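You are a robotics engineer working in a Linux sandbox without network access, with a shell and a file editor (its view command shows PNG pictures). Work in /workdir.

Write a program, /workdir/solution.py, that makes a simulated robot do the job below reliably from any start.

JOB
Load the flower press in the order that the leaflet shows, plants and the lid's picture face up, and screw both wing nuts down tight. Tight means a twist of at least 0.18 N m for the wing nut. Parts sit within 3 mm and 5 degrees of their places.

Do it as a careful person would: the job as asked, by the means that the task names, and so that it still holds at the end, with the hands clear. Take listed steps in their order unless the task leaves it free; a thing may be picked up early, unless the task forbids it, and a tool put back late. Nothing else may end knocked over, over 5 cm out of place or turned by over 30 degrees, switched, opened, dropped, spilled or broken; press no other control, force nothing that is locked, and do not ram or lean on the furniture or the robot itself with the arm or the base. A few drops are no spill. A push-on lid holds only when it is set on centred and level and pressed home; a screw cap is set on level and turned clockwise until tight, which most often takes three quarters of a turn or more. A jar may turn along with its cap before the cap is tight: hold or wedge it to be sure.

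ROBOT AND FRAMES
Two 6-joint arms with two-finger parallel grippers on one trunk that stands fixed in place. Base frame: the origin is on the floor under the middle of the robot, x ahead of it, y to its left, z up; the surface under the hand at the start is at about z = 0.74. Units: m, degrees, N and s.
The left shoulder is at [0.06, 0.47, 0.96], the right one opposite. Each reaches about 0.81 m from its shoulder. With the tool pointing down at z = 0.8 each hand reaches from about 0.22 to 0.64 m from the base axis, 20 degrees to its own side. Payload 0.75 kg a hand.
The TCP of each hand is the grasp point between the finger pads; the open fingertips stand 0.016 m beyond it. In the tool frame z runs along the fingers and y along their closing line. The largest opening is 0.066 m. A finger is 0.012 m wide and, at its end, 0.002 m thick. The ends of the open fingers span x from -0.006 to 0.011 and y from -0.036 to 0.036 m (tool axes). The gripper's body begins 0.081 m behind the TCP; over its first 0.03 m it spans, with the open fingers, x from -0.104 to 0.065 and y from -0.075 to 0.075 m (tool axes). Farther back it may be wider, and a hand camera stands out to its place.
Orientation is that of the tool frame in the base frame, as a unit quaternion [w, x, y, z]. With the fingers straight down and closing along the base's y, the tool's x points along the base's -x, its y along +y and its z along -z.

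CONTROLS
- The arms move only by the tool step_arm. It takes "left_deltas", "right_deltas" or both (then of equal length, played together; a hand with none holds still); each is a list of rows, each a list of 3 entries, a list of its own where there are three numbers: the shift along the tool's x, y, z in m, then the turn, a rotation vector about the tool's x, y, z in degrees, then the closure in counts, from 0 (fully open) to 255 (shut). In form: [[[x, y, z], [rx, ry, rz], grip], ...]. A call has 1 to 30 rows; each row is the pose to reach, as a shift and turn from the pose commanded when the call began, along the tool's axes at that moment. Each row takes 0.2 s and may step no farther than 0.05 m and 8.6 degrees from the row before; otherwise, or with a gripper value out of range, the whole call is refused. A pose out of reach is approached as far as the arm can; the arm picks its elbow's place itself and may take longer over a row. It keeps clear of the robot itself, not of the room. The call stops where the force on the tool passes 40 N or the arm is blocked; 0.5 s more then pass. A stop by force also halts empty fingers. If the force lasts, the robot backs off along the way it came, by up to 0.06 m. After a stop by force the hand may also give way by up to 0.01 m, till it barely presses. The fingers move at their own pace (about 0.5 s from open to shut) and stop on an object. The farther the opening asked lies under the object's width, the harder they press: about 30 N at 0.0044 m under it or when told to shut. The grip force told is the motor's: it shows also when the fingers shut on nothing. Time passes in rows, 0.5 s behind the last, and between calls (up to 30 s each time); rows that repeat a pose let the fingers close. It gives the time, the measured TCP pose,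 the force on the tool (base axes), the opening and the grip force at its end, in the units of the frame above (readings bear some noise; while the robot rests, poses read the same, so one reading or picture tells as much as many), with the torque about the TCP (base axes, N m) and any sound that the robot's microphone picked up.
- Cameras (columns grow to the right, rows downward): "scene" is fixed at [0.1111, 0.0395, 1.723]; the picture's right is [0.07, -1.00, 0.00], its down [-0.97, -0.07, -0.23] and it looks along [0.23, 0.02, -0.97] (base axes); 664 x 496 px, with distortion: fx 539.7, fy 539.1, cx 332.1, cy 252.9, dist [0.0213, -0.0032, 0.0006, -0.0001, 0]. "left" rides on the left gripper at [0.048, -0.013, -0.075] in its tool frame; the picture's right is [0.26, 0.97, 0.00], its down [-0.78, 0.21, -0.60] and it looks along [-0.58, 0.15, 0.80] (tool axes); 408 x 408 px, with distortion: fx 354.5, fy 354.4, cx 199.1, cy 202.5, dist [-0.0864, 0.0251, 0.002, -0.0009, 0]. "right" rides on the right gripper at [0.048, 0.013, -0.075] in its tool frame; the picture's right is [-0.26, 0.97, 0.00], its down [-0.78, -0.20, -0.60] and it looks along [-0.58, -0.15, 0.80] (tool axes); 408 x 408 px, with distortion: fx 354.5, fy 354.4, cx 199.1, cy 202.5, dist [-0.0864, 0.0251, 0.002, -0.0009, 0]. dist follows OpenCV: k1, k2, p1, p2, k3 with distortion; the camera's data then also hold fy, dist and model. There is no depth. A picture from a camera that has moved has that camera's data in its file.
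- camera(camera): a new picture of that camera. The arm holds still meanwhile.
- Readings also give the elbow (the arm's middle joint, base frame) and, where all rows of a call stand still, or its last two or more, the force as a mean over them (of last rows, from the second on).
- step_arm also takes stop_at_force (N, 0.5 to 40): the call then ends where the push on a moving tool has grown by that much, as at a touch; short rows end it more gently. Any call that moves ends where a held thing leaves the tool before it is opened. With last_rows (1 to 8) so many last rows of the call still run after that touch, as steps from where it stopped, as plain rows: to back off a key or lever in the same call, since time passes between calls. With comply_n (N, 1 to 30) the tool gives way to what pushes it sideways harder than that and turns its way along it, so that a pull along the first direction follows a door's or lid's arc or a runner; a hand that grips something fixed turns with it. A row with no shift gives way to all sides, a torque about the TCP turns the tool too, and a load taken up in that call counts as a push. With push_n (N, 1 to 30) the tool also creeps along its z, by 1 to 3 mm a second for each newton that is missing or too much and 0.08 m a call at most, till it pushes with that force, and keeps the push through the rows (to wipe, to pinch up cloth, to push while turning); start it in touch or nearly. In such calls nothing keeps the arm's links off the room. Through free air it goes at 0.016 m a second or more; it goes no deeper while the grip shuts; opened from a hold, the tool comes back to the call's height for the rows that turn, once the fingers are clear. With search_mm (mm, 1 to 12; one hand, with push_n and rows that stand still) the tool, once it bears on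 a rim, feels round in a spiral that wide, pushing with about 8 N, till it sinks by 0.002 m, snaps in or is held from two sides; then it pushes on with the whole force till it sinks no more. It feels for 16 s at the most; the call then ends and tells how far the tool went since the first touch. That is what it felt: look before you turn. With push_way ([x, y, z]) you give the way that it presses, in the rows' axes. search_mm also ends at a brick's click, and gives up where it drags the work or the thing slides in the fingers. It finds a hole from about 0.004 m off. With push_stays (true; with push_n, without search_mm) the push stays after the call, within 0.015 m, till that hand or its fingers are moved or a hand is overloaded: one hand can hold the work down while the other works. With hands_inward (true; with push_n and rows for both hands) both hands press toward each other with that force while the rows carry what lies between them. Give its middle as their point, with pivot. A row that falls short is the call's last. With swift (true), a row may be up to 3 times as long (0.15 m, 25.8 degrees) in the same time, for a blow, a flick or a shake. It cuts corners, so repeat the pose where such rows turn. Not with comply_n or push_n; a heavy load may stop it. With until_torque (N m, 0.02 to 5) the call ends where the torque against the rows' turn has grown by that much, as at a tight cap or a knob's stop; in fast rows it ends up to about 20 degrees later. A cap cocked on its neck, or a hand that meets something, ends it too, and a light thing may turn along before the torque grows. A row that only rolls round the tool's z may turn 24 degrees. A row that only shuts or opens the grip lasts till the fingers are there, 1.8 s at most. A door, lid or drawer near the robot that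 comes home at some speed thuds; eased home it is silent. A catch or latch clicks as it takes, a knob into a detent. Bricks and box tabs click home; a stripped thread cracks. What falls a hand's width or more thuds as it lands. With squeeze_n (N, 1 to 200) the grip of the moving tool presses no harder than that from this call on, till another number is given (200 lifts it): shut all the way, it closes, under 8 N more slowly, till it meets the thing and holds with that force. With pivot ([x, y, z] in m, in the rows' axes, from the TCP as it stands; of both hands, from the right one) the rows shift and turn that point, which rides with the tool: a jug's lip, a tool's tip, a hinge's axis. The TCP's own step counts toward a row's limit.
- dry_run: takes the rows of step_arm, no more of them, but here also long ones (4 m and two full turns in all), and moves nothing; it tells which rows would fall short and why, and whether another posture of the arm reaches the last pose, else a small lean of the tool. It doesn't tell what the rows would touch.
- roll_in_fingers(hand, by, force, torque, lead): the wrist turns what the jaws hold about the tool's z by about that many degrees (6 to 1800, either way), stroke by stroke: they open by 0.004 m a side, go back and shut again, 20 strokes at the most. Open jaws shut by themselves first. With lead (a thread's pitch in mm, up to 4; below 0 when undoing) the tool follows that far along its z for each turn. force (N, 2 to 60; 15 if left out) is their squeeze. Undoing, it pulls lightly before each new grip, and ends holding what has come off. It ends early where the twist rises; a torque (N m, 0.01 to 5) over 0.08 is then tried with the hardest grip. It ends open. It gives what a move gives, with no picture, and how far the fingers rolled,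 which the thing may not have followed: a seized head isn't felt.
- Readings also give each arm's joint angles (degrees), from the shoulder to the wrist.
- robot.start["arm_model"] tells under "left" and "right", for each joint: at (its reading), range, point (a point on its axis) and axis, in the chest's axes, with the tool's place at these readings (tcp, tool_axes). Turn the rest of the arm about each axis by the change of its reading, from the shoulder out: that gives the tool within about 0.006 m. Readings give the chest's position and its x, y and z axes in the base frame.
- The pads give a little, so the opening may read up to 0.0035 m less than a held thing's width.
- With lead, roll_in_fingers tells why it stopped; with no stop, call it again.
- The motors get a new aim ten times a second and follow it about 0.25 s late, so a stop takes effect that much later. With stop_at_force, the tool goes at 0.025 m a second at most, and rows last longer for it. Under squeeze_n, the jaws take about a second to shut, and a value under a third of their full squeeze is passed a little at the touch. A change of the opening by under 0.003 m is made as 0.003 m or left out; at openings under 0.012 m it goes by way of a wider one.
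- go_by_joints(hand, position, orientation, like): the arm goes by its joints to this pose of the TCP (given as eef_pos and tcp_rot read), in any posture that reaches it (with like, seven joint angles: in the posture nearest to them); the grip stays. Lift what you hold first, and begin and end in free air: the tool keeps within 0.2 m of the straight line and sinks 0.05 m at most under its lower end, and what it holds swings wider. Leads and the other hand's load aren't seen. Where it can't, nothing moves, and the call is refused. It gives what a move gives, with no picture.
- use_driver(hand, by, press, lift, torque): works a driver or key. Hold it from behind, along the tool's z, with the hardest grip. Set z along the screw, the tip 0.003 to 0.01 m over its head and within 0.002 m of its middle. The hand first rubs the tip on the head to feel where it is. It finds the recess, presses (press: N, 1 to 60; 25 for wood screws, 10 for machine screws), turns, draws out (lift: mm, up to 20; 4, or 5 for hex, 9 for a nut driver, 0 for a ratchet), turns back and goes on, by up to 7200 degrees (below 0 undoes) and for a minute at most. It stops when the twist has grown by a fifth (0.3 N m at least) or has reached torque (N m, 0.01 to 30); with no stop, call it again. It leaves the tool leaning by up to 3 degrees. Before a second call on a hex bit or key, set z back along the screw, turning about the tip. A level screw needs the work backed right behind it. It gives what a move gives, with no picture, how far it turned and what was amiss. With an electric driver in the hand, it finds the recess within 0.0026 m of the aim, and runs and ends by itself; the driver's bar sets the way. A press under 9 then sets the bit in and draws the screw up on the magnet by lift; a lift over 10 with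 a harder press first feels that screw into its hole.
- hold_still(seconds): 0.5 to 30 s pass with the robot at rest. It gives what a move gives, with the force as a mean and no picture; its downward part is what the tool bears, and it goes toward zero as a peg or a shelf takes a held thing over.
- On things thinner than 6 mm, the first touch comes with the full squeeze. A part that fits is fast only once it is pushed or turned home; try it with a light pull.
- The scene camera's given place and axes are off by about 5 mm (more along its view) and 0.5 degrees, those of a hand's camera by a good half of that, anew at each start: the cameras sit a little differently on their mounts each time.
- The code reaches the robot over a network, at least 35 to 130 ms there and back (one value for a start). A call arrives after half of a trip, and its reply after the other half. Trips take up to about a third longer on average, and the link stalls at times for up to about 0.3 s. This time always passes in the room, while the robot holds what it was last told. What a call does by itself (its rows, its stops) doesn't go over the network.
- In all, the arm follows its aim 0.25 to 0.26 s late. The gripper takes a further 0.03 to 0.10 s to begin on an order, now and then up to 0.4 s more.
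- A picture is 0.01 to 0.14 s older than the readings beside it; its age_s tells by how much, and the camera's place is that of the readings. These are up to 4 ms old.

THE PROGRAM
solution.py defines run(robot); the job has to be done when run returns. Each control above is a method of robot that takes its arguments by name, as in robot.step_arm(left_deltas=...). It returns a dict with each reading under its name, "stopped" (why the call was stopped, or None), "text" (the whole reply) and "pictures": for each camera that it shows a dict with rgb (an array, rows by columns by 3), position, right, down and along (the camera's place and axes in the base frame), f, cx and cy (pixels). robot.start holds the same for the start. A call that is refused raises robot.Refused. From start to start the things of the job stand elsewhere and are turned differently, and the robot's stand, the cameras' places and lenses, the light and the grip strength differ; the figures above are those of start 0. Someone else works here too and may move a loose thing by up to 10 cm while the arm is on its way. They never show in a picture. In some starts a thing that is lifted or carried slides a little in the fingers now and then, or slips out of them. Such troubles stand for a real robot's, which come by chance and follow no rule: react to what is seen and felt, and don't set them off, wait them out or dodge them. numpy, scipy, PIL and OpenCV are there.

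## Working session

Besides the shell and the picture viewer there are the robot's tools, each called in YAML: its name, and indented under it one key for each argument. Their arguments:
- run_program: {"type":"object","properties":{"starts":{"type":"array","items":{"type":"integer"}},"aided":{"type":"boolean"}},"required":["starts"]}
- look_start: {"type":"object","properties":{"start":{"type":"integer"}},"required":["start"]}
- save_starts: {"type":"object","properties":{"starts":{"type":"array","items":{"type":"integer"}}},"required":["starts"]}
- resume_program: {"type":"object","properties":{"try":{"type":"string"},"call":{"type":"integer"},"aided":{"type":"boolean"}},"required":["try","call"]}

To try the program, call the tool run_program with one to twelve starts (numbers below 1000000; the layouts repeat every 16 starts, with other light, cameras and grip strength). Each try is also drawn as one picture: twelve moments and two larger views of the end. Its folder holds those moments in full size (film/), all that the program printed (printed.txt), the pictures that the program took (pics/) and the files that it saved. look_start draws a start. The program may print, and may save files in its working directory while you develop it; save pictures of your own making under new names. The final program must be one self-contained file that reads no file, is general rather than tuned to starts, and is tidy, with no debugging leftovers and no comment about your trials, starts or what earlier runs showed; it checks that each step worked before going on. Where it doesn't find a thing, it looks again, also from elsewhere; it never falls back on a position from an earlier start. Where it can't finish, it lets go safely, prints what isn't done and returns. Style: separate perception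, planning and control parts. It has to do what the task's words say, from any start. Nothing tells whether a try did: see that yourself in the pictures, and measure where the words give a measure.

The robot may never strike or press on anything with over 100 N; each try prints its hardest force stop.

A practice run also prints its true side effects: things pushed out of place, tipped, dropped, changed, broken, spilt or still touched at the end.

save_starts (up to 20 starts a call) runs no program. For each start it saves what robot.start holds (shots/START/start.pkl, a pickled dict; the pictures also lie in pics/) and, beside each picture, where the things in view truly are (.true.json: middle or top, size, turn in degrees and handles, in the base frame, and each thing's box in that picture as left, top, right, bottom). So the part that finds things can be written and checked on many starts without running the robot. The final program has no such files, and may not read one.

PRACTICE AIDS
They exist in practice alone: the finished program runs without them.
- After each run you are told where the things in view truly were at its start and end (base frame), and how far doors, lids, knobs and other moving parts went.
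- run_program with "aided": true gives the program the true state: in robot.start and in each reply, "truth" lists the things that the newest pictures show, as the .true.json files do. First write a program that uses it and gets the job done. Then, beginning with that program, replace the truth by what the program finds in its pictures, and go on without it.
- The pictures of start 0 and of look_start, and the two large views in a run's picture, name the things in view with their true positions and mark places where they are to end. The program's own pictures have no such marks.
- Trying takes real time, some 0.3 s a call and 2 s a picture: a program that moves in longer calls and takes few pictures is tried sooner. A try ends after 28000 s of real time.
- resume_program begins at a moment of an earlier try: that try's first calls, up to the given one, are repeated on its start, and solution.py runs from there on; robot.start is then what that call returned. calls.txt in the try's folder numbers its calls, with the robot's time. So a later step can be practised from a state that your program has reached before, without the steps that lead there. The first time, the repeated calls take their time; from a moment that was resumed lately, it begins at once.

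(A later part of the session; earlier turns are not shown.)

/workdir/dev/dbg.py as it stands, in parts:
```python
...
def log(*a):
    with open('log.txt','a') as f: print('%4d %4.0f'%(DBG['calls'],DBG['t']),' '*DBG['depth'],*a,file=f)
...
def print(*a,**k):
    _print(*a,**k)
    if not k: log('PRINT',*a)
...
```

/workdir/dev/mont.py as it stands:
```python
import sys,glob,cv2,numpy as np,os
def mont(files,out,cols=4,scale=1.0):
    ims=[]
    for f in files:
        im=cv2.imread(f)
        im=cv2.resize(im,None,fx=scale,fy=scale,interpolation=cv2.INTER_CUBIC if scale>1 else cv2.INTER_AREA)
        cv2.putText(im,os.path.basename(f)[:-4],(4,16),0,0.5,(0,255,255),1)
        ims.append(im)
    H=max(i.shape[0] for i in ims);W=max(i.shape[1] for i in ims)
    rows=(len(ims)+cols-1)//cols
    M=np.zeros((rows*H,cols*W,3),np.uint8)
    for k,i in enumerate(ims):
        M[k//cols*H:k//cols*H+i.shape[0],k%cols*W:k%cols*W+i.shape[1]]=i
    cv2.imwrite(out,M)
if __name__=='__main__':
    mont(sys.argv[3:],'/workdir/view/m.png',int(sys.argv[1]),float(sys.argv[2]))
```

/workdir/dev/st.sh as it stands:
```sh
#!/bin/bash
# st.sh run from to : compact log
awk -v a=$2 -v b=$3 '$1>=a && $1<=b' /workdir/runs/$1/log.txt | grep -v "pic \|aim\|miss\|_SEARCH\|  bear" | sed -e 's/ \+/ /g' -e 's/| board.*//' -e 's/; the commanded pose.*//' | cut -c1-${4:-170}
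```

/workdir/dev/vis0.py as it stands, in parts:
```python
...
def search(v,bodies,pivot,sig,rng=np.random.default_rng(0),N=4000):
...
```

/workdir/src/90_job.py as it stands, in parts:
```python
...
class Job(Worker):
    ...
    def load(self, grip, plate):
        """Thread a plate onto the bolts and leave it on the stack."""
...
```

```bash
cd /workdir; for s in 96 97 98 100 101 102 103 104 108 110 111; do echo == $s; grep -B1 -E " AT \[[^]]{5,16}\]" runs/047_start$s/log.txt | grep -v "^--" | sed -e 's/ \+/ /g' | paste - - | cut -c1-150; done; sed -n 1,140p src/10_shapes.py
```

```text
== 96
 467 1005 vs nut[-1 0 1] y1 t1/0 base[1 1 0] y1 t0/0	 467 1005 AT [ 0.5 0. -0.4] True
 717 1573 vs nut[ 1 0 -1] y1 t0/2 base[-1 0 0] y1 t0/0	 717 1573 AT [ 2.6 0.4 -0.3] False
 729 1588 vs nut[ 1 0 -1] y0 t2/3 base[ 1 2 -2] y0 t0/3	 729 1588 AT [2.2 1.3 0.1] False
== 97
 458 973 vs nut[-1 0 1] y-0 t1/0 base[-1 0 0] y0 t0/0	 458 973 AT [ 0.2 1.9 -0.5] True
 607 1297 vs nut[1 0 0] y-0 t3/3 base[ 0 2 -2] y-0 t0/3	 607 1297 AT [1.8 2. 0.5] False
 619 1313 vs nut[ 0 0 -1] y0 t1/0 base[-1 1 0] y-0 t0/0	 619 1313 AT [ 1.2 0.1 -1.2] True
== 98
 469 1040 vs nut[1 1 1] y-0 t1/0 base[-2 1 0] y0 t0/0	 469 1040 AT [0.5 2.3 0.2] False
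 485 1062 vs nut[0 0 1] y0 t1/0 base[-1 1 0] y0 t0/0	 485 1062 AT [ 0.6 2.4 -0. ] False
== 100
== 101
 528 1117 vs nut[0 0 0] y-1 t1/2 base[ 0 2 -1] y-1 t0/2	 528 1117 AT [1.4 1.8 0.4] False
 542 1137 vs nut[1 0 1] y-0 t1/0 base[-1 1 0] y-1 t0/0	 542 1137 AT [ 1.4 0.8 -0.5] True
 705 1511 vs nut[-1 1 -1] y-0 t3/3 base[ 0 2 -1] y-1 t0/2	 705 1511 AT [ 1.3 1.3 -0.5] True
== 102
 773 1876 vs nut[0 0 1] y-0 t1/2 base[-1 1 -1] y-0 t0/2	 773 1876 AT [1. 1.4 0.5] True
 917 2214 vs nut[ 0 1 -1] y-1 t2/3 base[-1 3 -2] y-0 t0/3	 917 2214 AT [1.9 2. 0.4] False
 931 2236 vs nut[ 0 0 -1] y-1 t1/0 base[-1 2 0] y0 t0/0	 931 2236 AT [ 1.5 0.2 -0.8] True
== 103
 417 878 vs nut[0 0 0] y0 t0/1 base[-1 1 0] y0 t0/1	 417 878 AT [ 1. 1.3 -0.1] True
 595 1268 vs nut[ 0 1 -1] y-0 t3/4 base[-1 4 -2] y0 t0/4	 595 1268 AT [2.5 2.5 0.7] False
 612 1294 vs nut[ 0 0 -2] y-0 t2/0 base[-1 0 0] y0 t0/0	 612 1294 AT [-0.1 0.2 -1.6] True
== 104
 561 1338 vs nut[0 0 0] y-0 t1/1 base[0 1 0] y1 t0/1	 561 1338 AT [1. 1.1 0.2] True
 739 1735 vs nut[ 0 1 -1] y1 t2/1 base[-2 0 0] y1 t0/1	 739 1735 AT [-0.3 0.8 -1.5] True
== 108
 448 1028 vs nut[-1 1 0] y1 t0/1 base[0 1 0] y1 t0/1	 448 1028 AT [ 0.7 -0. -0.2] True
 627 1414 vs nut[0 0 1] y0 t2/0 base[-2 1 0] y1 t0/0	 627 1414 AT [ 0.6 1.4 -0.2] True
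== 110
 457 995 vs nut[0 0 0] y0 t0/1 base[0 1 0] y0 t0/1	 457 995 AT [0.8 0.3 0.1] True
 610 1339 vs nut[ 0 0 -1] y-1 t2/3 base[ 3 1 -1] y-2 t0/3	 610 1339 AT [0.5 1. 0.2] True
== 111


# ======================================================================================================
# Shapes of the things and of the robot
# ======================================================================================================

WORK_MIDDLE = np.array([0.45, 0.1])
TABLE_Z = 0.740
BOARD_Z = 0.746
REST_Z = 0.755
BASE_Z = 0.758
BOLT_Z = 0.792
HOLES = np.array([[-0.076, 0, 0], [0.076, 0, 0]])
HOLE_RADIUS = 0.0037
PLATE_LENGTH, PLATE_WIDTH = 0.180, 0.056
OPEN_GAP = 0.0661
FINGERTIP = np.array([0.0038, 0, 0.016])


class Solid:
    """A convex body, given by its corners."""

    def __init__(self, corners):
        self.corners = np.array(corners, float)
        faces = np.unique(ConvexHull(self.corners).equations.round(5), axis=0)
        self.normals, self.offsets = faces[:, :3], faces[:, 3]
        start, end = np.transpose(list(itertools.combinations(self.corners, 2)), (1, 0, 2))
        long = np.linalg.norm(end - start, axis=1) > 0.04
        self.skin = np.vstack([self.corners] + [(start + share * (end - start))[long] for share in (0.25, 0.5, 0.75)])

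    def distance(self, points):
        return (points @ self.normals.T + self.offsets).max(-1)

    def hides(self, eye, points, margin):
        rate = (points - eye) @ self.normals.T
        meets = (margin - self.normals @ eye - self.offsets) / np.where(rate == 0, 1e-12, rate)
        enters, leaves = np.where(rate < 0, meets, 0).max(1), np.where(rate >= 0, meets, 1).min(1)
        return (enters > 0) & (enters < leaves)


def box(x, y, z):
    return Solid(list(itertools.product(x, y, z)))


def ring(radius, count, z=0.0):
    angles = np.arange(count) * 2 * np.pi / count
    return np.c_[radius * np.cos(angles), radius * np.sin(angles), np.full(count, z)]


def between(start, end, fractions):
    return np.asarray(start) + np.outer(fractions, np.subtract(end, start))


class Slab:
    """A flat oblong. Its origin is the middle of its top face, with x along its length."""

    SWELL = 0.1  # by so many pixels its edges are seen too far out

    def __init__(self, length, width, thickness, holes=False, corner=0.003, side_share=0.0):
        self.length, self.width, self.thickness, self.side_share = length, width, thickness, side_share
        self.solids = [box((-length / 2, length / 2), (-width / 2, width / 2), (-thickness, 0))]
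        points, normals = [], []
        for normal, out, run in zip(ring(1, 4), [length / 2, width / 2] * 2, [width / 2, length / 2] * 2):
            steps = np.linspace(corner - run, run - corner, int(2 * run / max(0.004, corner / 2)))
            points.append(out * normal + np.outer(steps, np.cross(UP, normal)))
            normals.append(np.tile(normal, (len(steps), 1)))
        for hole in HOLES if holes else ():
            points.append(hole + ring(HOLE_RADIUS, 12))
            normals.append(-ring(1, 12))
        self.edge = np.concatenate([np.full(len(p), i) for i, p in enumerate(points)])
        self.points, self.normals = np.vstack(points), np.vstack(normals)
        self.border = (self.points - min(0.004, width / 8) * self.normals)[self.edge < 4]
        self.rim = np.vstack([self.points[self.edge < 4][::2], self.solids[0].corners])

    def outline(self, eye, reach):
        """Points, tangents and edge numbers of the top face, with the face on the tangents' left.

        A thin side face moves the edge that is seen down by side_share of it; with None, such edges are left
        out. So are holes, while the search for edges reaches farther (reach, as an angle) than their radius.
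        """
        points = self.points.copy()
        facing = ((eye - points) * self.normals).sum(1) > 0
        keep = (self.edge < 4) | (reach * np.linalg.norm(eye - points, axis=1) < 0.8 * HOLE_RADIUS)
        if self.side_share is None:
            keep &= ~facing
        else:
            points[facing, 2] -= self.side_share * self.thickness
        return points[keep], np.cross(UP, self.normals[keep]), self.edge[keep]

    @staticmethod
    def contrast(profiles, inside, edge):
        """Edge strength: how fast the colour leaves that of the face, the first departure counting most."""
        away = np.linalg.norm(profiles - inside, axis=2)
        change = np.linalg.norm(profiles[:, 2:] - profiles[:, :-2], axis=2)
        before = np.pad(away, ((0, 0), (3, 0)), "edge")[:, :change.shape[1]]
        return change, (away[:, 2:] > away[:, :-2]) / (1 + (before / (20 + 0.2 * np.linalg.norm(inside))) ** 2)


class Block(Slab):
    """A wooden slab that is told from the dark board by its whole silhouette, whatever lies on it."""

    SWELL = -0.5

    def __init__(self, length, width, thickness):
        super().__init__(length, width, thickness, side_share=1.0)

    @staticmethod
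    def contrast(profiles, inside, edge):
        """Edge strength: the last fall of the colour's warmth."""
        level = profiles[..., 0] - profiles[..., 2]
        beyond = np.pad(level, ((0, 0), (0, 4)), "edge")[:, 6:] - level.min(1, keepdims=True)
        return level[:, :-2] - level[:, 2:], 1 / (1 + (beyond / 12) ** 2)


class Lid(Slab):
    """A glossy slab. Glare can wipe out its rim, so the yellow middles of its daisies count to its outline."""

    DAISIES = np.vstack([ring(0.0035, 14) + [x, 0, 0] for x in (-0.0396, 0, 0.0396)])

    def outline(self, eye, reach):
        daisies = self.DAISIES, np.tile(np.cross(UP, ring(1, 14)), (3, 1)), np.repeat([6, 7, 8], 14)
        keep = reach * np.linalg.norm(eye - self.DAISIES, axis=1) < 0.005
        return [np.concatenate([rim, more[keep]]) for rim, more in zip(super().outline(eye, reach), daisies)]

    @staticmethod
    def contrast(profiles, inside, edge):
        """Edge strength: as for any slab at the rim, and the fall of yellowness at the daisies."""
        strength, liking = Slab.contrast(profiles, inside, edge)
        daisy, level = edge[:, None] > 5, profiles[..., :2].min(2) - profiles[..., 2]
        yellow = level.max(1, keepdims=True) > 35
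        return np.where(daisy, level[:, :-2] - level[:, 2:], strength), np.where(daisy, yellow, liking)


class Fingers:
    """The edges of the open fingers that a hand's own camera sees, in the tool frame."""

    SWELL = 0.0
    # x, distance outside the pad and z of: the tip's two ends, the far edge's end, the outer edge's ends (mm)
    NEARER = [(9.5, 0, 19.0), (-3.6, 0, 19.7), (-7.2, 0, -25), (15.7, 10.8, -15), (7.86, 2, 16)]
    FARTHER = [(9.5, 0, 15.4), (-1.39, 0, 15.42), (-9.8, 0, -25), (15.7, 10.14, -15), (8.11, 2, 16)]
```

```bash
cd /workdir; for s in 100 102 108 109; do echo == $s; grep -v "pic \|aim\|miss" runs/047_start$s/log.txt | grep -B7 "TEXT.*held thing left" | sed -e 's/ \+/ /g' | cut -c1-150; done
```

```text
== 100
 535 1165 vs nut[0 1 0] y0 t99/96
 535 1165 MOVE_NUT nut@[436 143 754] t99 left
 535 1165 TAKE nut@[436 143 754] t99 grip(left w40 lean75 x1 c7.9)->[426 205 749] t21 lean54
 541 1187 vs nut[0 0 1] y1 t100/96
 543 1189 vs nut[0 0 1] y1 t100/96
 551 1197 vs nut[0 0 1] y1 t98/96
 551 1197 SET_DOWN nut@[436 144 802] t98 grip(left w40 lean73 x1 c5.4)->[426 205 749] t21 lean53
 552 1205 TEXT stopped in row 24 (left hand): the held thing left the tool; the commanded pose is now the measured one
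== 102
 137 308 -> True
 137 308 LOAD grip(left w56 lean0 x0 c1.0)->[514 210 770] t0 lean0 fern@[419 99 757] t0
 137 308 TAKE fern@[419 99 757] t0 grip(left w56 lean0 x0 c1.0)->[514 210 770] t0 lean0
 143 322 vs fern[-1 0 0] y-0 t0/0
 145 324 vs fern[-1 0 0] y-0 t0/0
 155 335 vs fern[0 0 1] y-0 t0/0
 155 335 HOLD_OVER_BOLTS fern@[418 100 802] t0 grip(left w56 lean0 x0 c1.0)->[514 210 770] t0 lean0 [ 0. 0. 36.] 
 156 339 TEXT stopped in row 8 (left hand): the held thing left the tool; the commanded pose is now the measured one
--
 188 420 PUT_ASIDE fern@[386 115 754] t10 5.95250829517054
 188 420 LOAD grip(left w56 lean0 x0 c6.0)->[514 210 770] t0 lean0 fern@[386 115 754] t10
 188 420 TAKE fern@[386 115 754] t10 grip(left w56 lean0 x0 c6.0)->[514 210 770] t0 lean0
 192 456 vs fern[0 0 0] y-1 t11/11
 194 458 vs fern[0 0 0] y-1 t11/11
 204 470 vs fern[0 0 0] y-0 t11/11
 204 470 HOLD_OVER_BOLTS fern@[386 114 794] t11 grip(left w56 lean0 x0 c6.0)->[514 210 770] t0 lean0 [ 0. 0. 36.] 
 205 474 TEXT stopped in row 11 (left hand): the held thing left the tool; the commanded pose is now the measured one
--
 282 687 -> True
 282 687 => base@[519 209 758] t0 lid@[591 99 767] t0 card@[592 329 759] t0 fern@[419 329 757] t0 nut@[523 342 758] t119 nut@[437 -37 747] t94
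 282 687 vs lid[0 0 0] y-0 t0/0 card[0 0 0] y-1 t0/0 fern[0 0 0] y0 t0/0 nut[1 1 0] y2 t119/118 nut[-1 0 -1] y-0 t94/96
 282 687 LOAD grip(left w56 lean0 x0 c1.0)->[519 209 770] t0 lean0 fern@[419 329 757] t0
 282 687 TAKE fern@[419 329 757] t0 grip(left w56 lean0 x0 c1.0)->[519 209 770] t0 lean0
 286 710 vs fern[0 0 0] y0 t0/0
 288 712 vs fern[0 0 0] y0 t0/0
 297 723 TEXT stopped in row 7 (left hand): the held thing left the tool; the commanded pose is now the measured one
== 108
 65 176 vs lid[ 0 -1 -1] y0 t1/0
 73 185 vs lid[ 2 -2 -2] y1 t1/0
 73 185 SET_DOWN lid@[415 -75 810] t1 grip(left w56 lean40 x0 c3.7)->[422 193 767] t0 lean40
 78 209 _SEARCH lid@[424 195 803] t3 [424.4 194.8 805. ] 
 78 209 -> False
 78 209 vs lid[-2 0 0] y1 t3/2
 79 209 vs lid[-2 0 0] y1 t3/2
 80 212 TEXT stopped in row 5 (left hand): the held thing left the tool; the commanded pose is now the measured one
== 109
 170 396 -> True
 170 396 LOAD grip(left w56 lean16 x-15 c2.1)->[508 49 768] t0 lean16 card@[330 166 759] t0
 170 396 TAKE card@[330 166 759] t0 grip(left w56 lean16 x-15 c2.1)->[508 49 768] t0 lean16
 176 414 vs card[ 0 -1 0] y0 t0/0
 178 416 vs card[ 0 -1 0] y0 t0/0
 185 425 vs card[ 0 -1 0] y1 t0/0
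 185 425 HOLD_OVER_BOLTS card@[330 167 805] t0 grip(left w56 lean16 x-15 c2.1)->[508 49 768] t0 lean16 [-0. -0. 38.] 
 186 428 TEXT stopped in row 9 (left hand): the held thing left the tool; the commanded pose is now the measured one
```

```bash
cd /workdir; export OMP_NUM_THREADS=1; cat > /tmp/a.py <<'E'
import pickle,glob,re
for s in (96,97,98,100,101,102,103,104,108,109,110,111):
    out=[]
    for f in sorted(glob.glob(f'runs/047_start{s}/survey*_views.pkl')):
        V=pickle.load(open(f,'rb'))
        for v in V[:1]:
            T={t['name']:t for t in v['truth']}
            b,a=T.get('flower press board'),T.get('flower press base')
            r='B(%d,%d,%d) b(%d,%d,%d)'%(*[x*1000 for x in b['centre'][:2]],b['yaw'],*[x*1000 for x in a['centre'][:2]],a['yaw']) if a and b else '?'
            if not out or out[-1][1]!=r: out.append((f[-14:-10],r))
    L=[l for l in open(f'runs/047_start{s}/log.txt') if '| board' in l]
    print(s,' '.join('%s:%s'%o for o in out[:6]), '| first',L[0].split()[0]+re.search(r' base \[.*?\] y\S+',L[0]).group(0)+L[0].split('|')[-1].strip() if L else '', '| last',L[-1].split('|')[-1].strip() if L else '')
E
python3 /tmp/a.py; grep -E "^(14[5-9]|15[0-6]|19[5-9]|20[0-5]|29[0-7]) " runs/047_start102/moves.txt | sed -e 's/q \[.*\] cmd-q \[[^]]*\]//' | cut -c1-100
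```

```text
96 0000:? | first 478 base [465  92 769] y-89board [405 105] y-90 | last board [396 123] y-92
97 0000:? | first 471 base [518 149 769] y-89board [455 155] y-90 | last board [454 157] y-90
98 0000:? | first  | last 
100 0000:? | first  | last 
101 0000:B(405,155,-90) b(455,155,-90) 0218:B(405,155,-90) b(463,149,-90) | first 553 base [467 144 769] y-89board [405 154] y-90 | last board [403 157] y-90
102 0000:B(455,205,-90) b(505,205,-90) 0165:B(455,205,-90) b(513,201,-90) 0260:B(455,205,-90) b(517,200,-89) 0444:B(455,205,-90) b(516,200,-90) 0639:B(454,205,-90) b(516,199,-90) 1280:B(450,209,-90) b(503,208,-90) | first 784 base [518 198 769] y-91board [454 205] y-90 | last board [450 209] y-90
103 0000:? | first 430 base [517  95 769] y-88board [455 105] y-90 | last board [450 110] y-89
104 0000:? | first 572 base [514  97 769] y-89board [451 113] y-90 | last board [443 123] y-91
108 0000:? | first 463 base [512  64 769] y-90board [450  74] y-90 | last board [443  81] y-90
109 0000:? | first  | last 
110 0000:B(405,205,-90) b(455,205,-90) 0291:B(407,205,-90) b(464,201,-88) | first 470 base [467 200 769] y-89board [407 205] y-90 | last board [399 213] y-91
111 0000:? | first  | last 
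146 l n5  F [0.5, 0.9, 1.6] gap 65.6 
147 l n3  F [-2.5, 3.1, 0.0] gap 65.6 
148 l n2  F [2.0, -1.5, -1.6] gap 65.6 
149 l n2  F [1.9, -1.7, -1.6] gap 65.6 
150 l n2  F [2.4, -2.2, -0.6] gap 65.6 
152 l n3  F [2.3, -2.1, 1.2] gap 55.7 
154 l n7  F [0.8, 0.3, -2.1] gap 55.7 
156 l n17  F [-0.8, -0.5, -0.6] gap 36.7 stopped in row 8 (left hand): the held thing left the tool;
195 l n5  F [-0.4, 0.3, 0.4] gap 66.0 
196 l n3  F [-0.3, 2.0, 5.8] gap 66.0 
197 l n2  F [-1.6, 2.8, 9.3] gap 66.0 
198 l n2  F [-2.4, 2.9, 11.7] gap 66.0 
199 l n2  F [-3.7, 5.0, 6.5] gap 66.0 
201 l n3  F [-2.9, 3.4, 3.3] gap 55.9 
203 l n7  F [0.1, 0.8, -1.3] gap 55.9 
205 l n19  F [0.4, -0.9, 0.8] gap 33.9 stopped in row 11 (left hand): the held thing left the tool; 
290 l n3  F [-1.9, 1.8, 0.6] gap 66.0 
291 l n2  F [0.0, -1.2, -1.8] gap 66.0 
292 l n2  F [-0.5, -0.7, 0.1] gap 66.0 
293 l n2  F [-0.8, 0.9, -1.9] gap 66.0 
295 l n3  F [0.2, -0.7, -0.6] gap 55.7 
297 l n7  F [-0.5, 0.9, -1.5] gap 48.6 stopped in row 7 (left hand): the held thing left the tool; t
```

```bash
cd /workdir; dev/st.sh 047_start109 186 270 170 | head -40; grep -E "^(22[0-9]|23[0-5]) " runs/047_start109/moves.txt | sed -e 's/q \[[^]]*\] cmd/cmd/' | cut -c1-130; cat src/55_plan_plates.py
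```

```text
 186 428 TEXT stopped in row 9 (left hand): the held thing left the tool
 186 428 !! the left arm was stopped in row 9 (left hand): the held thing left the tool
 186 428 !! the left arm was stopped in row 9 (left hand): the held thing left the tool
 186 428 PRINT Trying again, as the left arm was stopped in row 9 (left hand): the held thing left the tool
 186 428 RECOVER
 195 447 SURVEY
 217 510 FIND_PRESS 
 217 510 -> True
 217 510 => base@[509 49 758] t0 lid@[ 396 -238 752] t0 card@[590 168 759] t0 card@[374 133 750] t0 fern@[421 -62 757] t0 nut@[448 305 749] t102 nut@[ 562 -223 746] t90
 217 510 vs lid[1 0 0] y0 t0/0 card[-1 1 0] y-0 t0/0 card[0 0 0] y1 t0/0 fern[1 0 0] y1 t0/0 nut[-2 0 0] y-2 t102/96 nut[ 2 0 -1] y-2 t90/96
 217 510 LOAD grip(left w56 lean16 x-15 c2.3)->[509 49 768] t0 lean16 card@[590 168 759] t0
 217 510 TAKE card@[590 168 759] t0 grip(left w56 lean16 x-15 c2.3)->[509 49 768] t0 lean16
 222 540 vs card[0 1 0] y-0 t0/0
 224 543 vs card[0 1 0] y-0 t0/0
 234 555 vs card[0 1 0] y-0 t1/0
 234 555 HOLD_OVER_BOLTS card@[587 169 803] t1 grip(left w56 lean16 x-15 c2.3)->[509 49 768] t0 lean16 [ 0. 0. 38.] 
 239 570 vs base[0 0 0] y0 t0/0 card[0 0 0] y0 t0/0
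 250 595 vs card[0 1 0] y0 t0/0
 259 613 vs card[0 1 0] y0 t0/0
 263 620 vs card[0 0 0] y0 t0/0
 266 623 vs card[0 0 0] y1 t0/0 base[0 0 0] y0 t0/0
 266 623 AT [ 0.8 0.3 -4.8 0.8 1.1 -4.6] True
220 l n3 cmd-q [ 0.2 -0.8 -0.7  0.2 -0.1 -0.4] F [-2.9, 2.2, 0.3] gap 66.0 
223 l n5 cmd-q [ 0.3 -0.4 -0.9  0.1  0.4 -0.3] F [-0.1, -0.3, 0.7] gap 66.0 
225 l n5 cmd-q [ 0.1 -0.4 -1.5  0.2  0.5 -0.5] F [-3.5, 1.7, 0.9] gap 66.0 
226 l n5 cmd-q [-0.2 -0.6 -0.9  0.1  0.5 -0.1] F [-1.0, 0.6, 0.3] gap 66.0 
227 l n2 cmd-q [ 0.3 -2.1 -1.7 -0.1  0.4  0.5] F [-0.3, 0.6, -0.8] gap 66.0 
228 l n2 cmd-q [ 0.2 -2.1 -1.1  0.  -0.1  0.1] F [-0.4, -0.5, -2.0] gap 66.0 
229 l n2 cmd-q [-0.3 -2.  -0.7 -0.   0.2 -0.6] F [5.3, -2.7, -1.2] gap 66.0 
231 l n3 cmd-q [-0.3 -1.9 -1.3  0.1  0.5 -0.1] F [1.7, -0.5, -0.8] gap 55.2 
233 l n7 cmd-q [-0.2 -1.9 -1.9  0.   0.6  0.6] F [0.6, -0.4, -1.6] gap 55.2 
235 l n15 cmd-q [ 0.5 -0.8 -0.9 -0.1 -0.1  0.5] F [-4.5, 3.7, 0.6] gap 55.2 


# ======================================================================================================
# Planning II: which plate to move, where to, and how to hold it
# ======================================================================================================

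UNLOADABLE = 50.0  # the cost of a place from which no hand can load a plate


class Grip:
    """A way to hold a thing: the hand, the tool's pose in the thing's frame, where the thing is to go, its width."""

    def __init__(self, side, tool, goal=None, width=PLATE_WIDTH, cost=0.0):
        self.side, self.tool, self.goal, self.width, self.cost = side, tool, goal, width, cost


@functools.lru_cache(None)
def plate_grips(shape, care):
    """Tool poses across a plate's width, each with its cost, the cheapest first.

    A lean, a place off the middle or a cant across the plate gives reach, and costs the more, the more care the
    plate needs at its goal. The depth is that of the higher fingertip.
    """
    thick, grips = shape.thickness > 0.008, []
    depths = [(0.010, 0), (0.007, 1), (0.004, 4)] if thick else [
        (shape.thickness + extra, cost) for extra, cost in ((0.004, 0), (0.002, 1.5), (-0.0002, 5))]
    for lean, offset, cant, half_turn, (depth, cost) in itertools.product(
            range(-56, 57, 8), range(-75, 76, 15), (0, -6, 6), (0, np.pi), depths):
        height = 0.0058 * abs(np.sin(lean * DEG)) - PLATE_WIDTH / 2 * abs(np.sin(cant * DEG)) - depth
        tip = shift(offset * MM, 0, height) @ turn(x=cant * DEG) @ turn(y=lean * DEG) @ turn(z=half_turn) @ DOWN
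        cost += care * ((lean / 28) ** 2 + (offset / (22 if thick else 45)) ** 2 + 3 * abs(cant))
        grips.append((cost, tip @ frame(origin=-FINGERTIP)))
    return sorted(grips, key=lambda grip: grip[0])


def working_postures(hand, tool, height=0.05):
    """The postures at a pose and above it, or None if one of them is out of reach."""
    low = hand.posture(tool, margin=0.6)
    high = None if low is None else hand.posture(raised(tool, height), margin=0.0)
    return None if high is None else (low, high)


def plan_carry(scene, plate, goals, start=None, ignore=(), care=1.0):
    """The best grip with which one hand takes a plate to one of the goals, or None. Each goal comes with a cost."""
    best, least, start = None, np.inf, plate.pose() if start is None else start
    rooms = [Room(scene, side, ignore=[plate, *ignore], other_arm=False) for side in SIDES]
    for (cost, tool), room in itertools.product(plate_grips(plate.shape, care), rooms):
        if not goals or cost + min(extra for extra, _ in goals) > least:
            break
        picking, strain = working_postures(room.hand, start @ tool), room.hand.kinematics.strain
        on_surface = plate.kind != "lid" and apply(tool, FINGERTIP)[2] > -plate.shape.thickness
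        placings = [(working_postures(room.hand, raised(goal @ tool, 0.004)), goal, cost + extra)
                    for extra, goal in goals if picking and cost + extra < least]
        placings = [(total + 0.5 * strain(picking[0]) + (0.5 + care) * strain(placing[0]), placing[0], goal)
                    for placing, goal, total in placings if placing]
        placings = sorted((entry for entry in placings if entry[0] < least), key=lambda entry: entry[0])
        if placings and room.fits(picking[0], OPEN_GAP, -0.7 * MM if on_surface else MM) \
                and room.fits(picking[1], OPEN_GAP):
            for total, q, goal in placings:
                if total < least and room.fits(q, OPEN_GAP, 0):
                    best, least = Grip(room.side, tool, goal, cost=total), total
    return best


def plan_load(scene, plate, start=None):
    """The grip that takes a plate onto the stack. Blotters keep their direction; cards and the lid have none."""
    seat = scene.base.pose() @ shift(z=scene.stack_height() + plate.shape.thickness)
    return plan_carry(scene, plate, [(0, seat)] + [(0, seat @ turn(z=np.pi))] * (plate.kind in ("card", "lid")), start)


def intruders(scene, shape, pose, margin=0.0):
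    """The loose things that stand over the top face of a slab or a margin around it, the highest first."""
    found = []
    for thing in scene.loose("nut", *PLATES):
        points = apply(inverse(pose) @ thing.pose(), thing.shape.rim)
        over = np.all(np.abs(points[:, :2]) < np.array([shape.length, shape.width]) / 2 + margin, 1)
        if np.any(points[over, 2] > MM):
            found.append(thing)
    return sorted(found, key=lambda thing: -thing.pose()[2, 3])


def on_rest(scene, plate):
    """Whether a plate lies squarely on one of the rests."""
    offs = [inverse(scene.kit() @ place) @ plate.pose() for place in REST_PLACES]
    return any(np.abs(off[:2, 3]).max() < 0.012 and abs(off[0, 0]) > np.cos(8 * DEG)
               and abs(off[2, 3] - plate.shape.thickness) < 1.5 * MM for off in offs)


def lay_bys(scene, plate):
    """Free level poses in which a plate can wait, each with its cost.

    They lie on a rest or across two; the lid, which is thick enough to be taken from there, may lie on the table.
    """
    places = [(0, place) for place in REST_PLACES] + [(0.5, shift(0, *place[1:3, 3])) for place in REST_PLACES[:3]]
    places += [(1.5, shift(x, y, TABLE_Z - BASE_Z) @ turn(z=np.pi / 2))
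               for x in (-0.29, 0.29) for y in (-0.11, -0.03) if plate.kind == "lid"]
    all_seen = len(scene.loose(*PLATES)) + len(scene.stack) == len(LEAFLET_ORDER)
    for cost, place in places:
        spot = scene.kit() @ place
        there = np.linalg.norm((spot - plate.pose())[:2, 3]) < 0.01 and slant(plate.pose()) < DEG
        press = apply(inverse(spot) @ scene.base.pose(), BASE.rim)
        taken = set(intruders(scene, plate.shape, raised(spot, -0.012), 0.008)) - ({plate} if all_seen else set())
        if not (there or taken or np.all(np.abs(press[:, :2]) < (0.095, 0.042), 1).any()):
            yield cost, spot @ shift(z=plate.shape.thickness)


def plan_put_aside(scene, plate):
    """The grip that takes a plate to a lay-by, or None. Its cost includes that of loading the plate from there."""
    goals = []
    for (cost, pose), half_turn in itertools.product(lay_bys(scene, plate), (0, np.pi)):
        onward = plan_load(scene, plate, pose @ turn(z=half_turn))
        goals.append((cost + (onward.cost if onward else UNLOADABLE), pose @ turn(z=half_turn)))
    return plan_carry(scene, plate, goals, care=0.4)
```

```bash
cd /workdir; grep -v "pic \|aim\|miss" runs/047_start109/log.txt | grep -B5 "TEXT.*force" | sed -e 's/ \+/ /g' | cut -c1-150 | head -16; n=$(grep -m1 "TEXT.*force" runs/047_start109/log.txt | awk '{print $1}'); awk -v n=$n '$1>=n-8 && $1<=n' runs/047_start109/moves.txt | sed -e 's/q \[[^]]*\] cmd/cmd/' | cut -c1-110; ls runs/047_start109/v0* | awk -v n=$n '{k=substr($0,20,4)+0; if(k>=n-12&&k<=n+2) print}'; cat src/50_plan.py | sed -n 1,100p
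```

```text
 371 814 -> True
 371 814 PUT_ASIDE card@[374 133 750] t0 7.998340823799939
 371 814 TAKE card@[374 133 750] t0 grip(left w56 lean0 x0 c7.5)->[418 167 759] t0 lean0
 377 855 vs card[0 0 0] y0 t0/0
 379 857 vs card[0 0 0] y0 t0/0
 384 866 TEXT stops so far: 1, the hardest at 42 N stopped in row 4 (left hand): the force on the tool passed its limit at 42 N (the readings are from
--
 411 935 vs lid[2 0 0] y0 t0/0 card[-1 0 0] y1 t0/0 nut[-1 0 -1] y5 t102/96 nut[2 0 0] y-5 t81/96
 411 935 PUT_ASIDE card@[374 133 750] t0 7.993039188380083
 411 935 TAKE card@[374 133 750] t0 grip(left w56 lean0 x0 c7.5)->[418 167 759] t0 lean0
 415 971 vs card[-1 0 0] y0 t0/0
 417 974 vs card[-1 0 0] y0 t0/0
 421 981 TEXT stops so far: 2, the hardest at 44 N stopped in row 5 (left hand): the force on the tool passed its limit at 44 N (the readings are from
--
 449 1054 vs lid[2 0 0] y0 t0/0 card[-1 0 0] y1 t0/0 nut[-1 0 0] y4 t100/96 nut[2 0 0] y-5 t79/96
 449 1054 PUT_ASIDE card@[374 133 750] t0 7.9943578291353585
378 l n5 cmd-q [-0.2 -0.6 -0.3 -0.3  0.3  0.2] F [0.3, -1.4, 1.2] gap 65.6 
380 l n5 cmd-q [ 0.4 -0.2 -1.  -0.3 -0.2  0.5] F [-3.2, 3.7, 6.4] gap 65.6 
381 l n5 cmd-q [ 0.4  0.6 -0.1 -0.2 -1.   0.5] F [-3.4, 5.5, 20.5] gap 66.0 
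382 l n5 cmd-q [ 0.4  1.6 -0.2 -0.  -1.5  0.6] F [-5.1, 8.5, 30.1] gap 66.0 
383 l n5 cmd-q [ 0.4  2.4 -0.8 -0.3 -1.9  0.6] F [-9.8, 12.4, 38.3] gap 66.0 
384 l n5 cmd-q [ 0.4  3.2  0.2 -0.4 -2.5  0.7] F [0.1, 0.5, 4.6] gap 65.6 stops so far: 1, the hardest at 42 N
runs/047_start109/v0376_left.jpg
runs/047_start109/v0377_scene.jpg
runs/047_start109/v0379_left.jpg


# ======================================================================================================
# Planning I: room to move, ways through it and places to look from
# ======================================================================================================

TRUNK_SKIN = skin(TRUNK)


class Room:
    """What one arm has to keep clear of, as things stand. The other arm may be given a planned posture."""

    def __init__(self, scene, side, ignore=(), other_q=None, other_arm=True):
        self.scene, self.side, self.hand, self.ignore = scene, side, scene.hands[side], ignore
        self.load = [(solid, thing.local()) for thing in scene.held(side) for solid in thing.shape.solids]
        other = scene.hands[OTHER[side]]
        self.other = other.parts(other_q) if other_arm else []
        self.other += [(solid, other.pose(other_q) @ thing.local())
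                       for thing in scene.held(OTHER[side]) for solid in thing.shape.solids if other_arm]
        self.other_skin = skin(self.other) if other_arm else np.array([[0, 0, 9.0]])
        things = [thing for thing in scene.fixtures + scene.pieces if not thing.carried() and thing not in ignore]
        self.points = [np.array([[0, 0, 9.0]])]
        self.points += [apply(thing.pose(), thing.shape.rim) for thing in things if thing.kind != "board"]
        self.solids = [part for thing in things for part in thing.parts()]
        self.slabs = scene.slabs(ignore)
        self.leaflet = [(LEAFLET, scene.kit())] if scene.board else []
        if scene.base in things:
            self.points.append(skin([(bolt, scene.base.pose()) for bolt in BOLTS]))
        self.points = np.vstack(self.points)

    def near_work(self, parts):
        """The gap between some parts and the table with what lies on it."""
        corners = np.vstack([apply(pose, solid.corners) for solid, pose in parts])
        return min(corners[:, 2].min() - TABLE_Z, clearance(self.solids, corners), clearance(parts, self.points))

    def fits(self, q, gap, fingers=MM):
        """Whether the hand can work at a posture: the fingers close to things, all else well clear."""
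        parts = self.hand.parts(q, gap)
        return (self.near_trunk(q) > 0 and self.near_work(parts[:2]) > fingers and self.near_work(parts[2:]) > 0.006
                and self.near_rest(parts) > 0)

    def near_trunk(self, q):
        """The room that is left between the gripper and the robot's own trunk, as the robot reckons it."""
        parts = gripper_parts(self.hand.kinematics.forward(q), OPEN_GAP)
        return min(clearance(TRUNK, skin(parts)), clearance(parts, TRUNK_SKIN)) - 0.008

    def near_rest(self, parts):
        """The room that is left beyond a safe distance from the leaflet and the other arm."""
        points = skin(parts)
        gap = min(clearance(parts, self.other_skin), clearance(self.other, points)) - 0.02
        return min(gap, clearance(self.leaflet, points) - 0.005)

    def gap(self, q):
        tool = self.hand.pose(q)
        parts = self.hand.parts(q) + [(solid, tool @ pose) for solid, pose in self.load]
        return min(self.near_work(parts), self.near_rest(parts), self.near_trunk(q))

    def straight(self, start, end):
        """The least gap on the way between two postures, along which all joints turn evenly."""
        count = int(np.abs(end - start).max() / (4 * DEG)) + 3
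        return min(self.gap(q) for q in between(start, end, np.linspace(0, 1, count)[1:]))

    def route(self, goal, margin=0.02):
        """Postures to pass on the way to a goal, the goal included."""
        start, kinematics = self.hand.q, self.hand.kinematics
        margin = min(margin, self.gap(start) - MM, self.gap(goal) - MM)
        if self.straight(start, goal) > margin:
            return [goal]
        for attempt in range(60):
            stops = []
            for q in (start, goal):
                tool = self.hand.pose(q)
                inward = unit((kinematics.shoulder - tool[:3, 3]) * [1, 1, 0])
                size = 0.05 + 0.004 * attempt
                away = size * (UP * self.scene.rng.uniform(0.4, 1) + inward * self.scene.rng.uniform(0.1, 1))
                stops.append(self.hand.posture(frame(origin=away + self.scene.rng.normal(0, size / 5, 3)) @ tool))
            if all(q is not None for q in stops):
                way = [start] + stops + [goal]
                if all(self.straight(a, b) > margin for a, b in zip(way, way[1:])):
                    return way[1:]
        raise Trouble("no free way for the %s arm" % self.side)


def camera_poses(target, distances, elevations):
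    """Poses of an upright or rolled camera that looks at a target."""
    for distance, elevation, azimuth, roll in itertools.product(distances, elevations, range(-160, 161, 20),
                                                                (0, -45, 45)):
        yield (frame(origin=target) @ turn(z=azimuth * DEG) @ turn(y=(90 + elevation) * DEG)
               @ turn(z=(roll - 90) * DEG) @ shift(z=-distance))


def viewpoint(room, points, distances, elevations, liking=None):
    """A posture from which the hand's camera sees as many of the points as it can."""
    hand, mount = room.hand, room.scene.cameras[room.side].local()
    options = []
    for camera in camera_poses(points.mean(0), distances, elevations):
        tool = camera @ inverse(mount)
        q = hand.posture(tool, margin=1.0)
        if q is not None:
            local = apply(inverse(camera), points)
```

```bash
cd /workdir; python3 dev/mont.py 3 0.7 runs/047_start109/v037{6_left,7_scene,9_left}.jpg; sed -n 100,140p src/50_plan.py
```

```text
            local = apply(inverse(camera), points)
            seen = np.all(np.abs(local[:, :2]) < 0.54 * local[:, 2:], 1)
            seen &= ~hidden(room.other + gripper_parts(tool, hand.gap)[:2], camera[:3, 3], points, 3 * MM)
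            cost = np.linalg.norm(camera[:3, 3] - points.mean(0)) + 0.03 * np.linalg.norm(q - hand.q)
            options.append((seen.mean() - cost + (liking(camera) if liking else 0), q))
    for _, q in sorted(options, key=lambda option: -option[0]):
        if room.gap(q) > 0.018:
            return q
    return None


def survey_views(scene, side, scatter):
    """What a hand looks at in a survey, from what distances and elevations: its own half, the other, the middle."""
    own = -1 if side == "left" else 1
    views = [((0.13 * own, -0.05), (0.17, 0.17), (0.40, 0.45), (55, 65, 75)),
             ((-0.10 * own, -0.06), (0.15, 0.16), (0.40, 0.46, 0.52), (45, 55, 65)),
             ((0, -0.01), (0.11, 0.10), (0.28, 0.33), (50, 62))]
    for middle, size, distances, elevations in views:
        points = grid((-1, 1), (-1, 1), 0.5).reshape(-1, 3) * [*size, 0] + [*middle + scene.rng.normal(0, scatter, 2), 0]
        yield apply(scene.kit(), points), distances, elevations


def watching_view(thing, pose):
    """What the other hand looks at while a thing is put on the bolts, and from what distances and elevations."""
    if thing.kind == "nut":
        return pose[:3, 3] + np.r_[ring(0.02, 8, 0.03), ring(0.02, 8)], (0.2, 0.25, 0.3, 0.36, 0.42), (25, 35, 45)
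    base = shift(*pose[:2, 3], BASE_Z) @ turn(z=heading(pose))
    return np.r_[apply(pose, thing.shape.points), apply(base, BASE.points)], (0.24, 0.29, 0.34, 0.4), (35, 45, 58)


def parking_posture(scene, side):
    """A posture away from the work, in which the arm hides least of it from the scene camera."""
    hand, sign = scene.hands[side], 1 if side == "left" else -1
    middle = scene.board.pose()[:2, 3] if scene.board else WORK_MIDDLE
    work = grid((-0.2, 0.2), (-0.3, 0.3), 0.05, BOARD_Z).reshape(-1, 3) + [*middle, 0]
    tools = [shift(0.22, 0.47 * sign, 1.0) @ DOWN, shift(0.05, 0.22 * sign, 1.0) @ turn(z=-sign * np.pi / 2) @ DOWN]
    postures = [hand.kinematics.posture(tool) for tool in tools]
    hides = [hidden(hand.parts(q), scene.cameras["scene"].anchor[:3, 3], work).mean() for q in postures]
    return postures[int(hides[1] < hides[0] - 0.04)]
```

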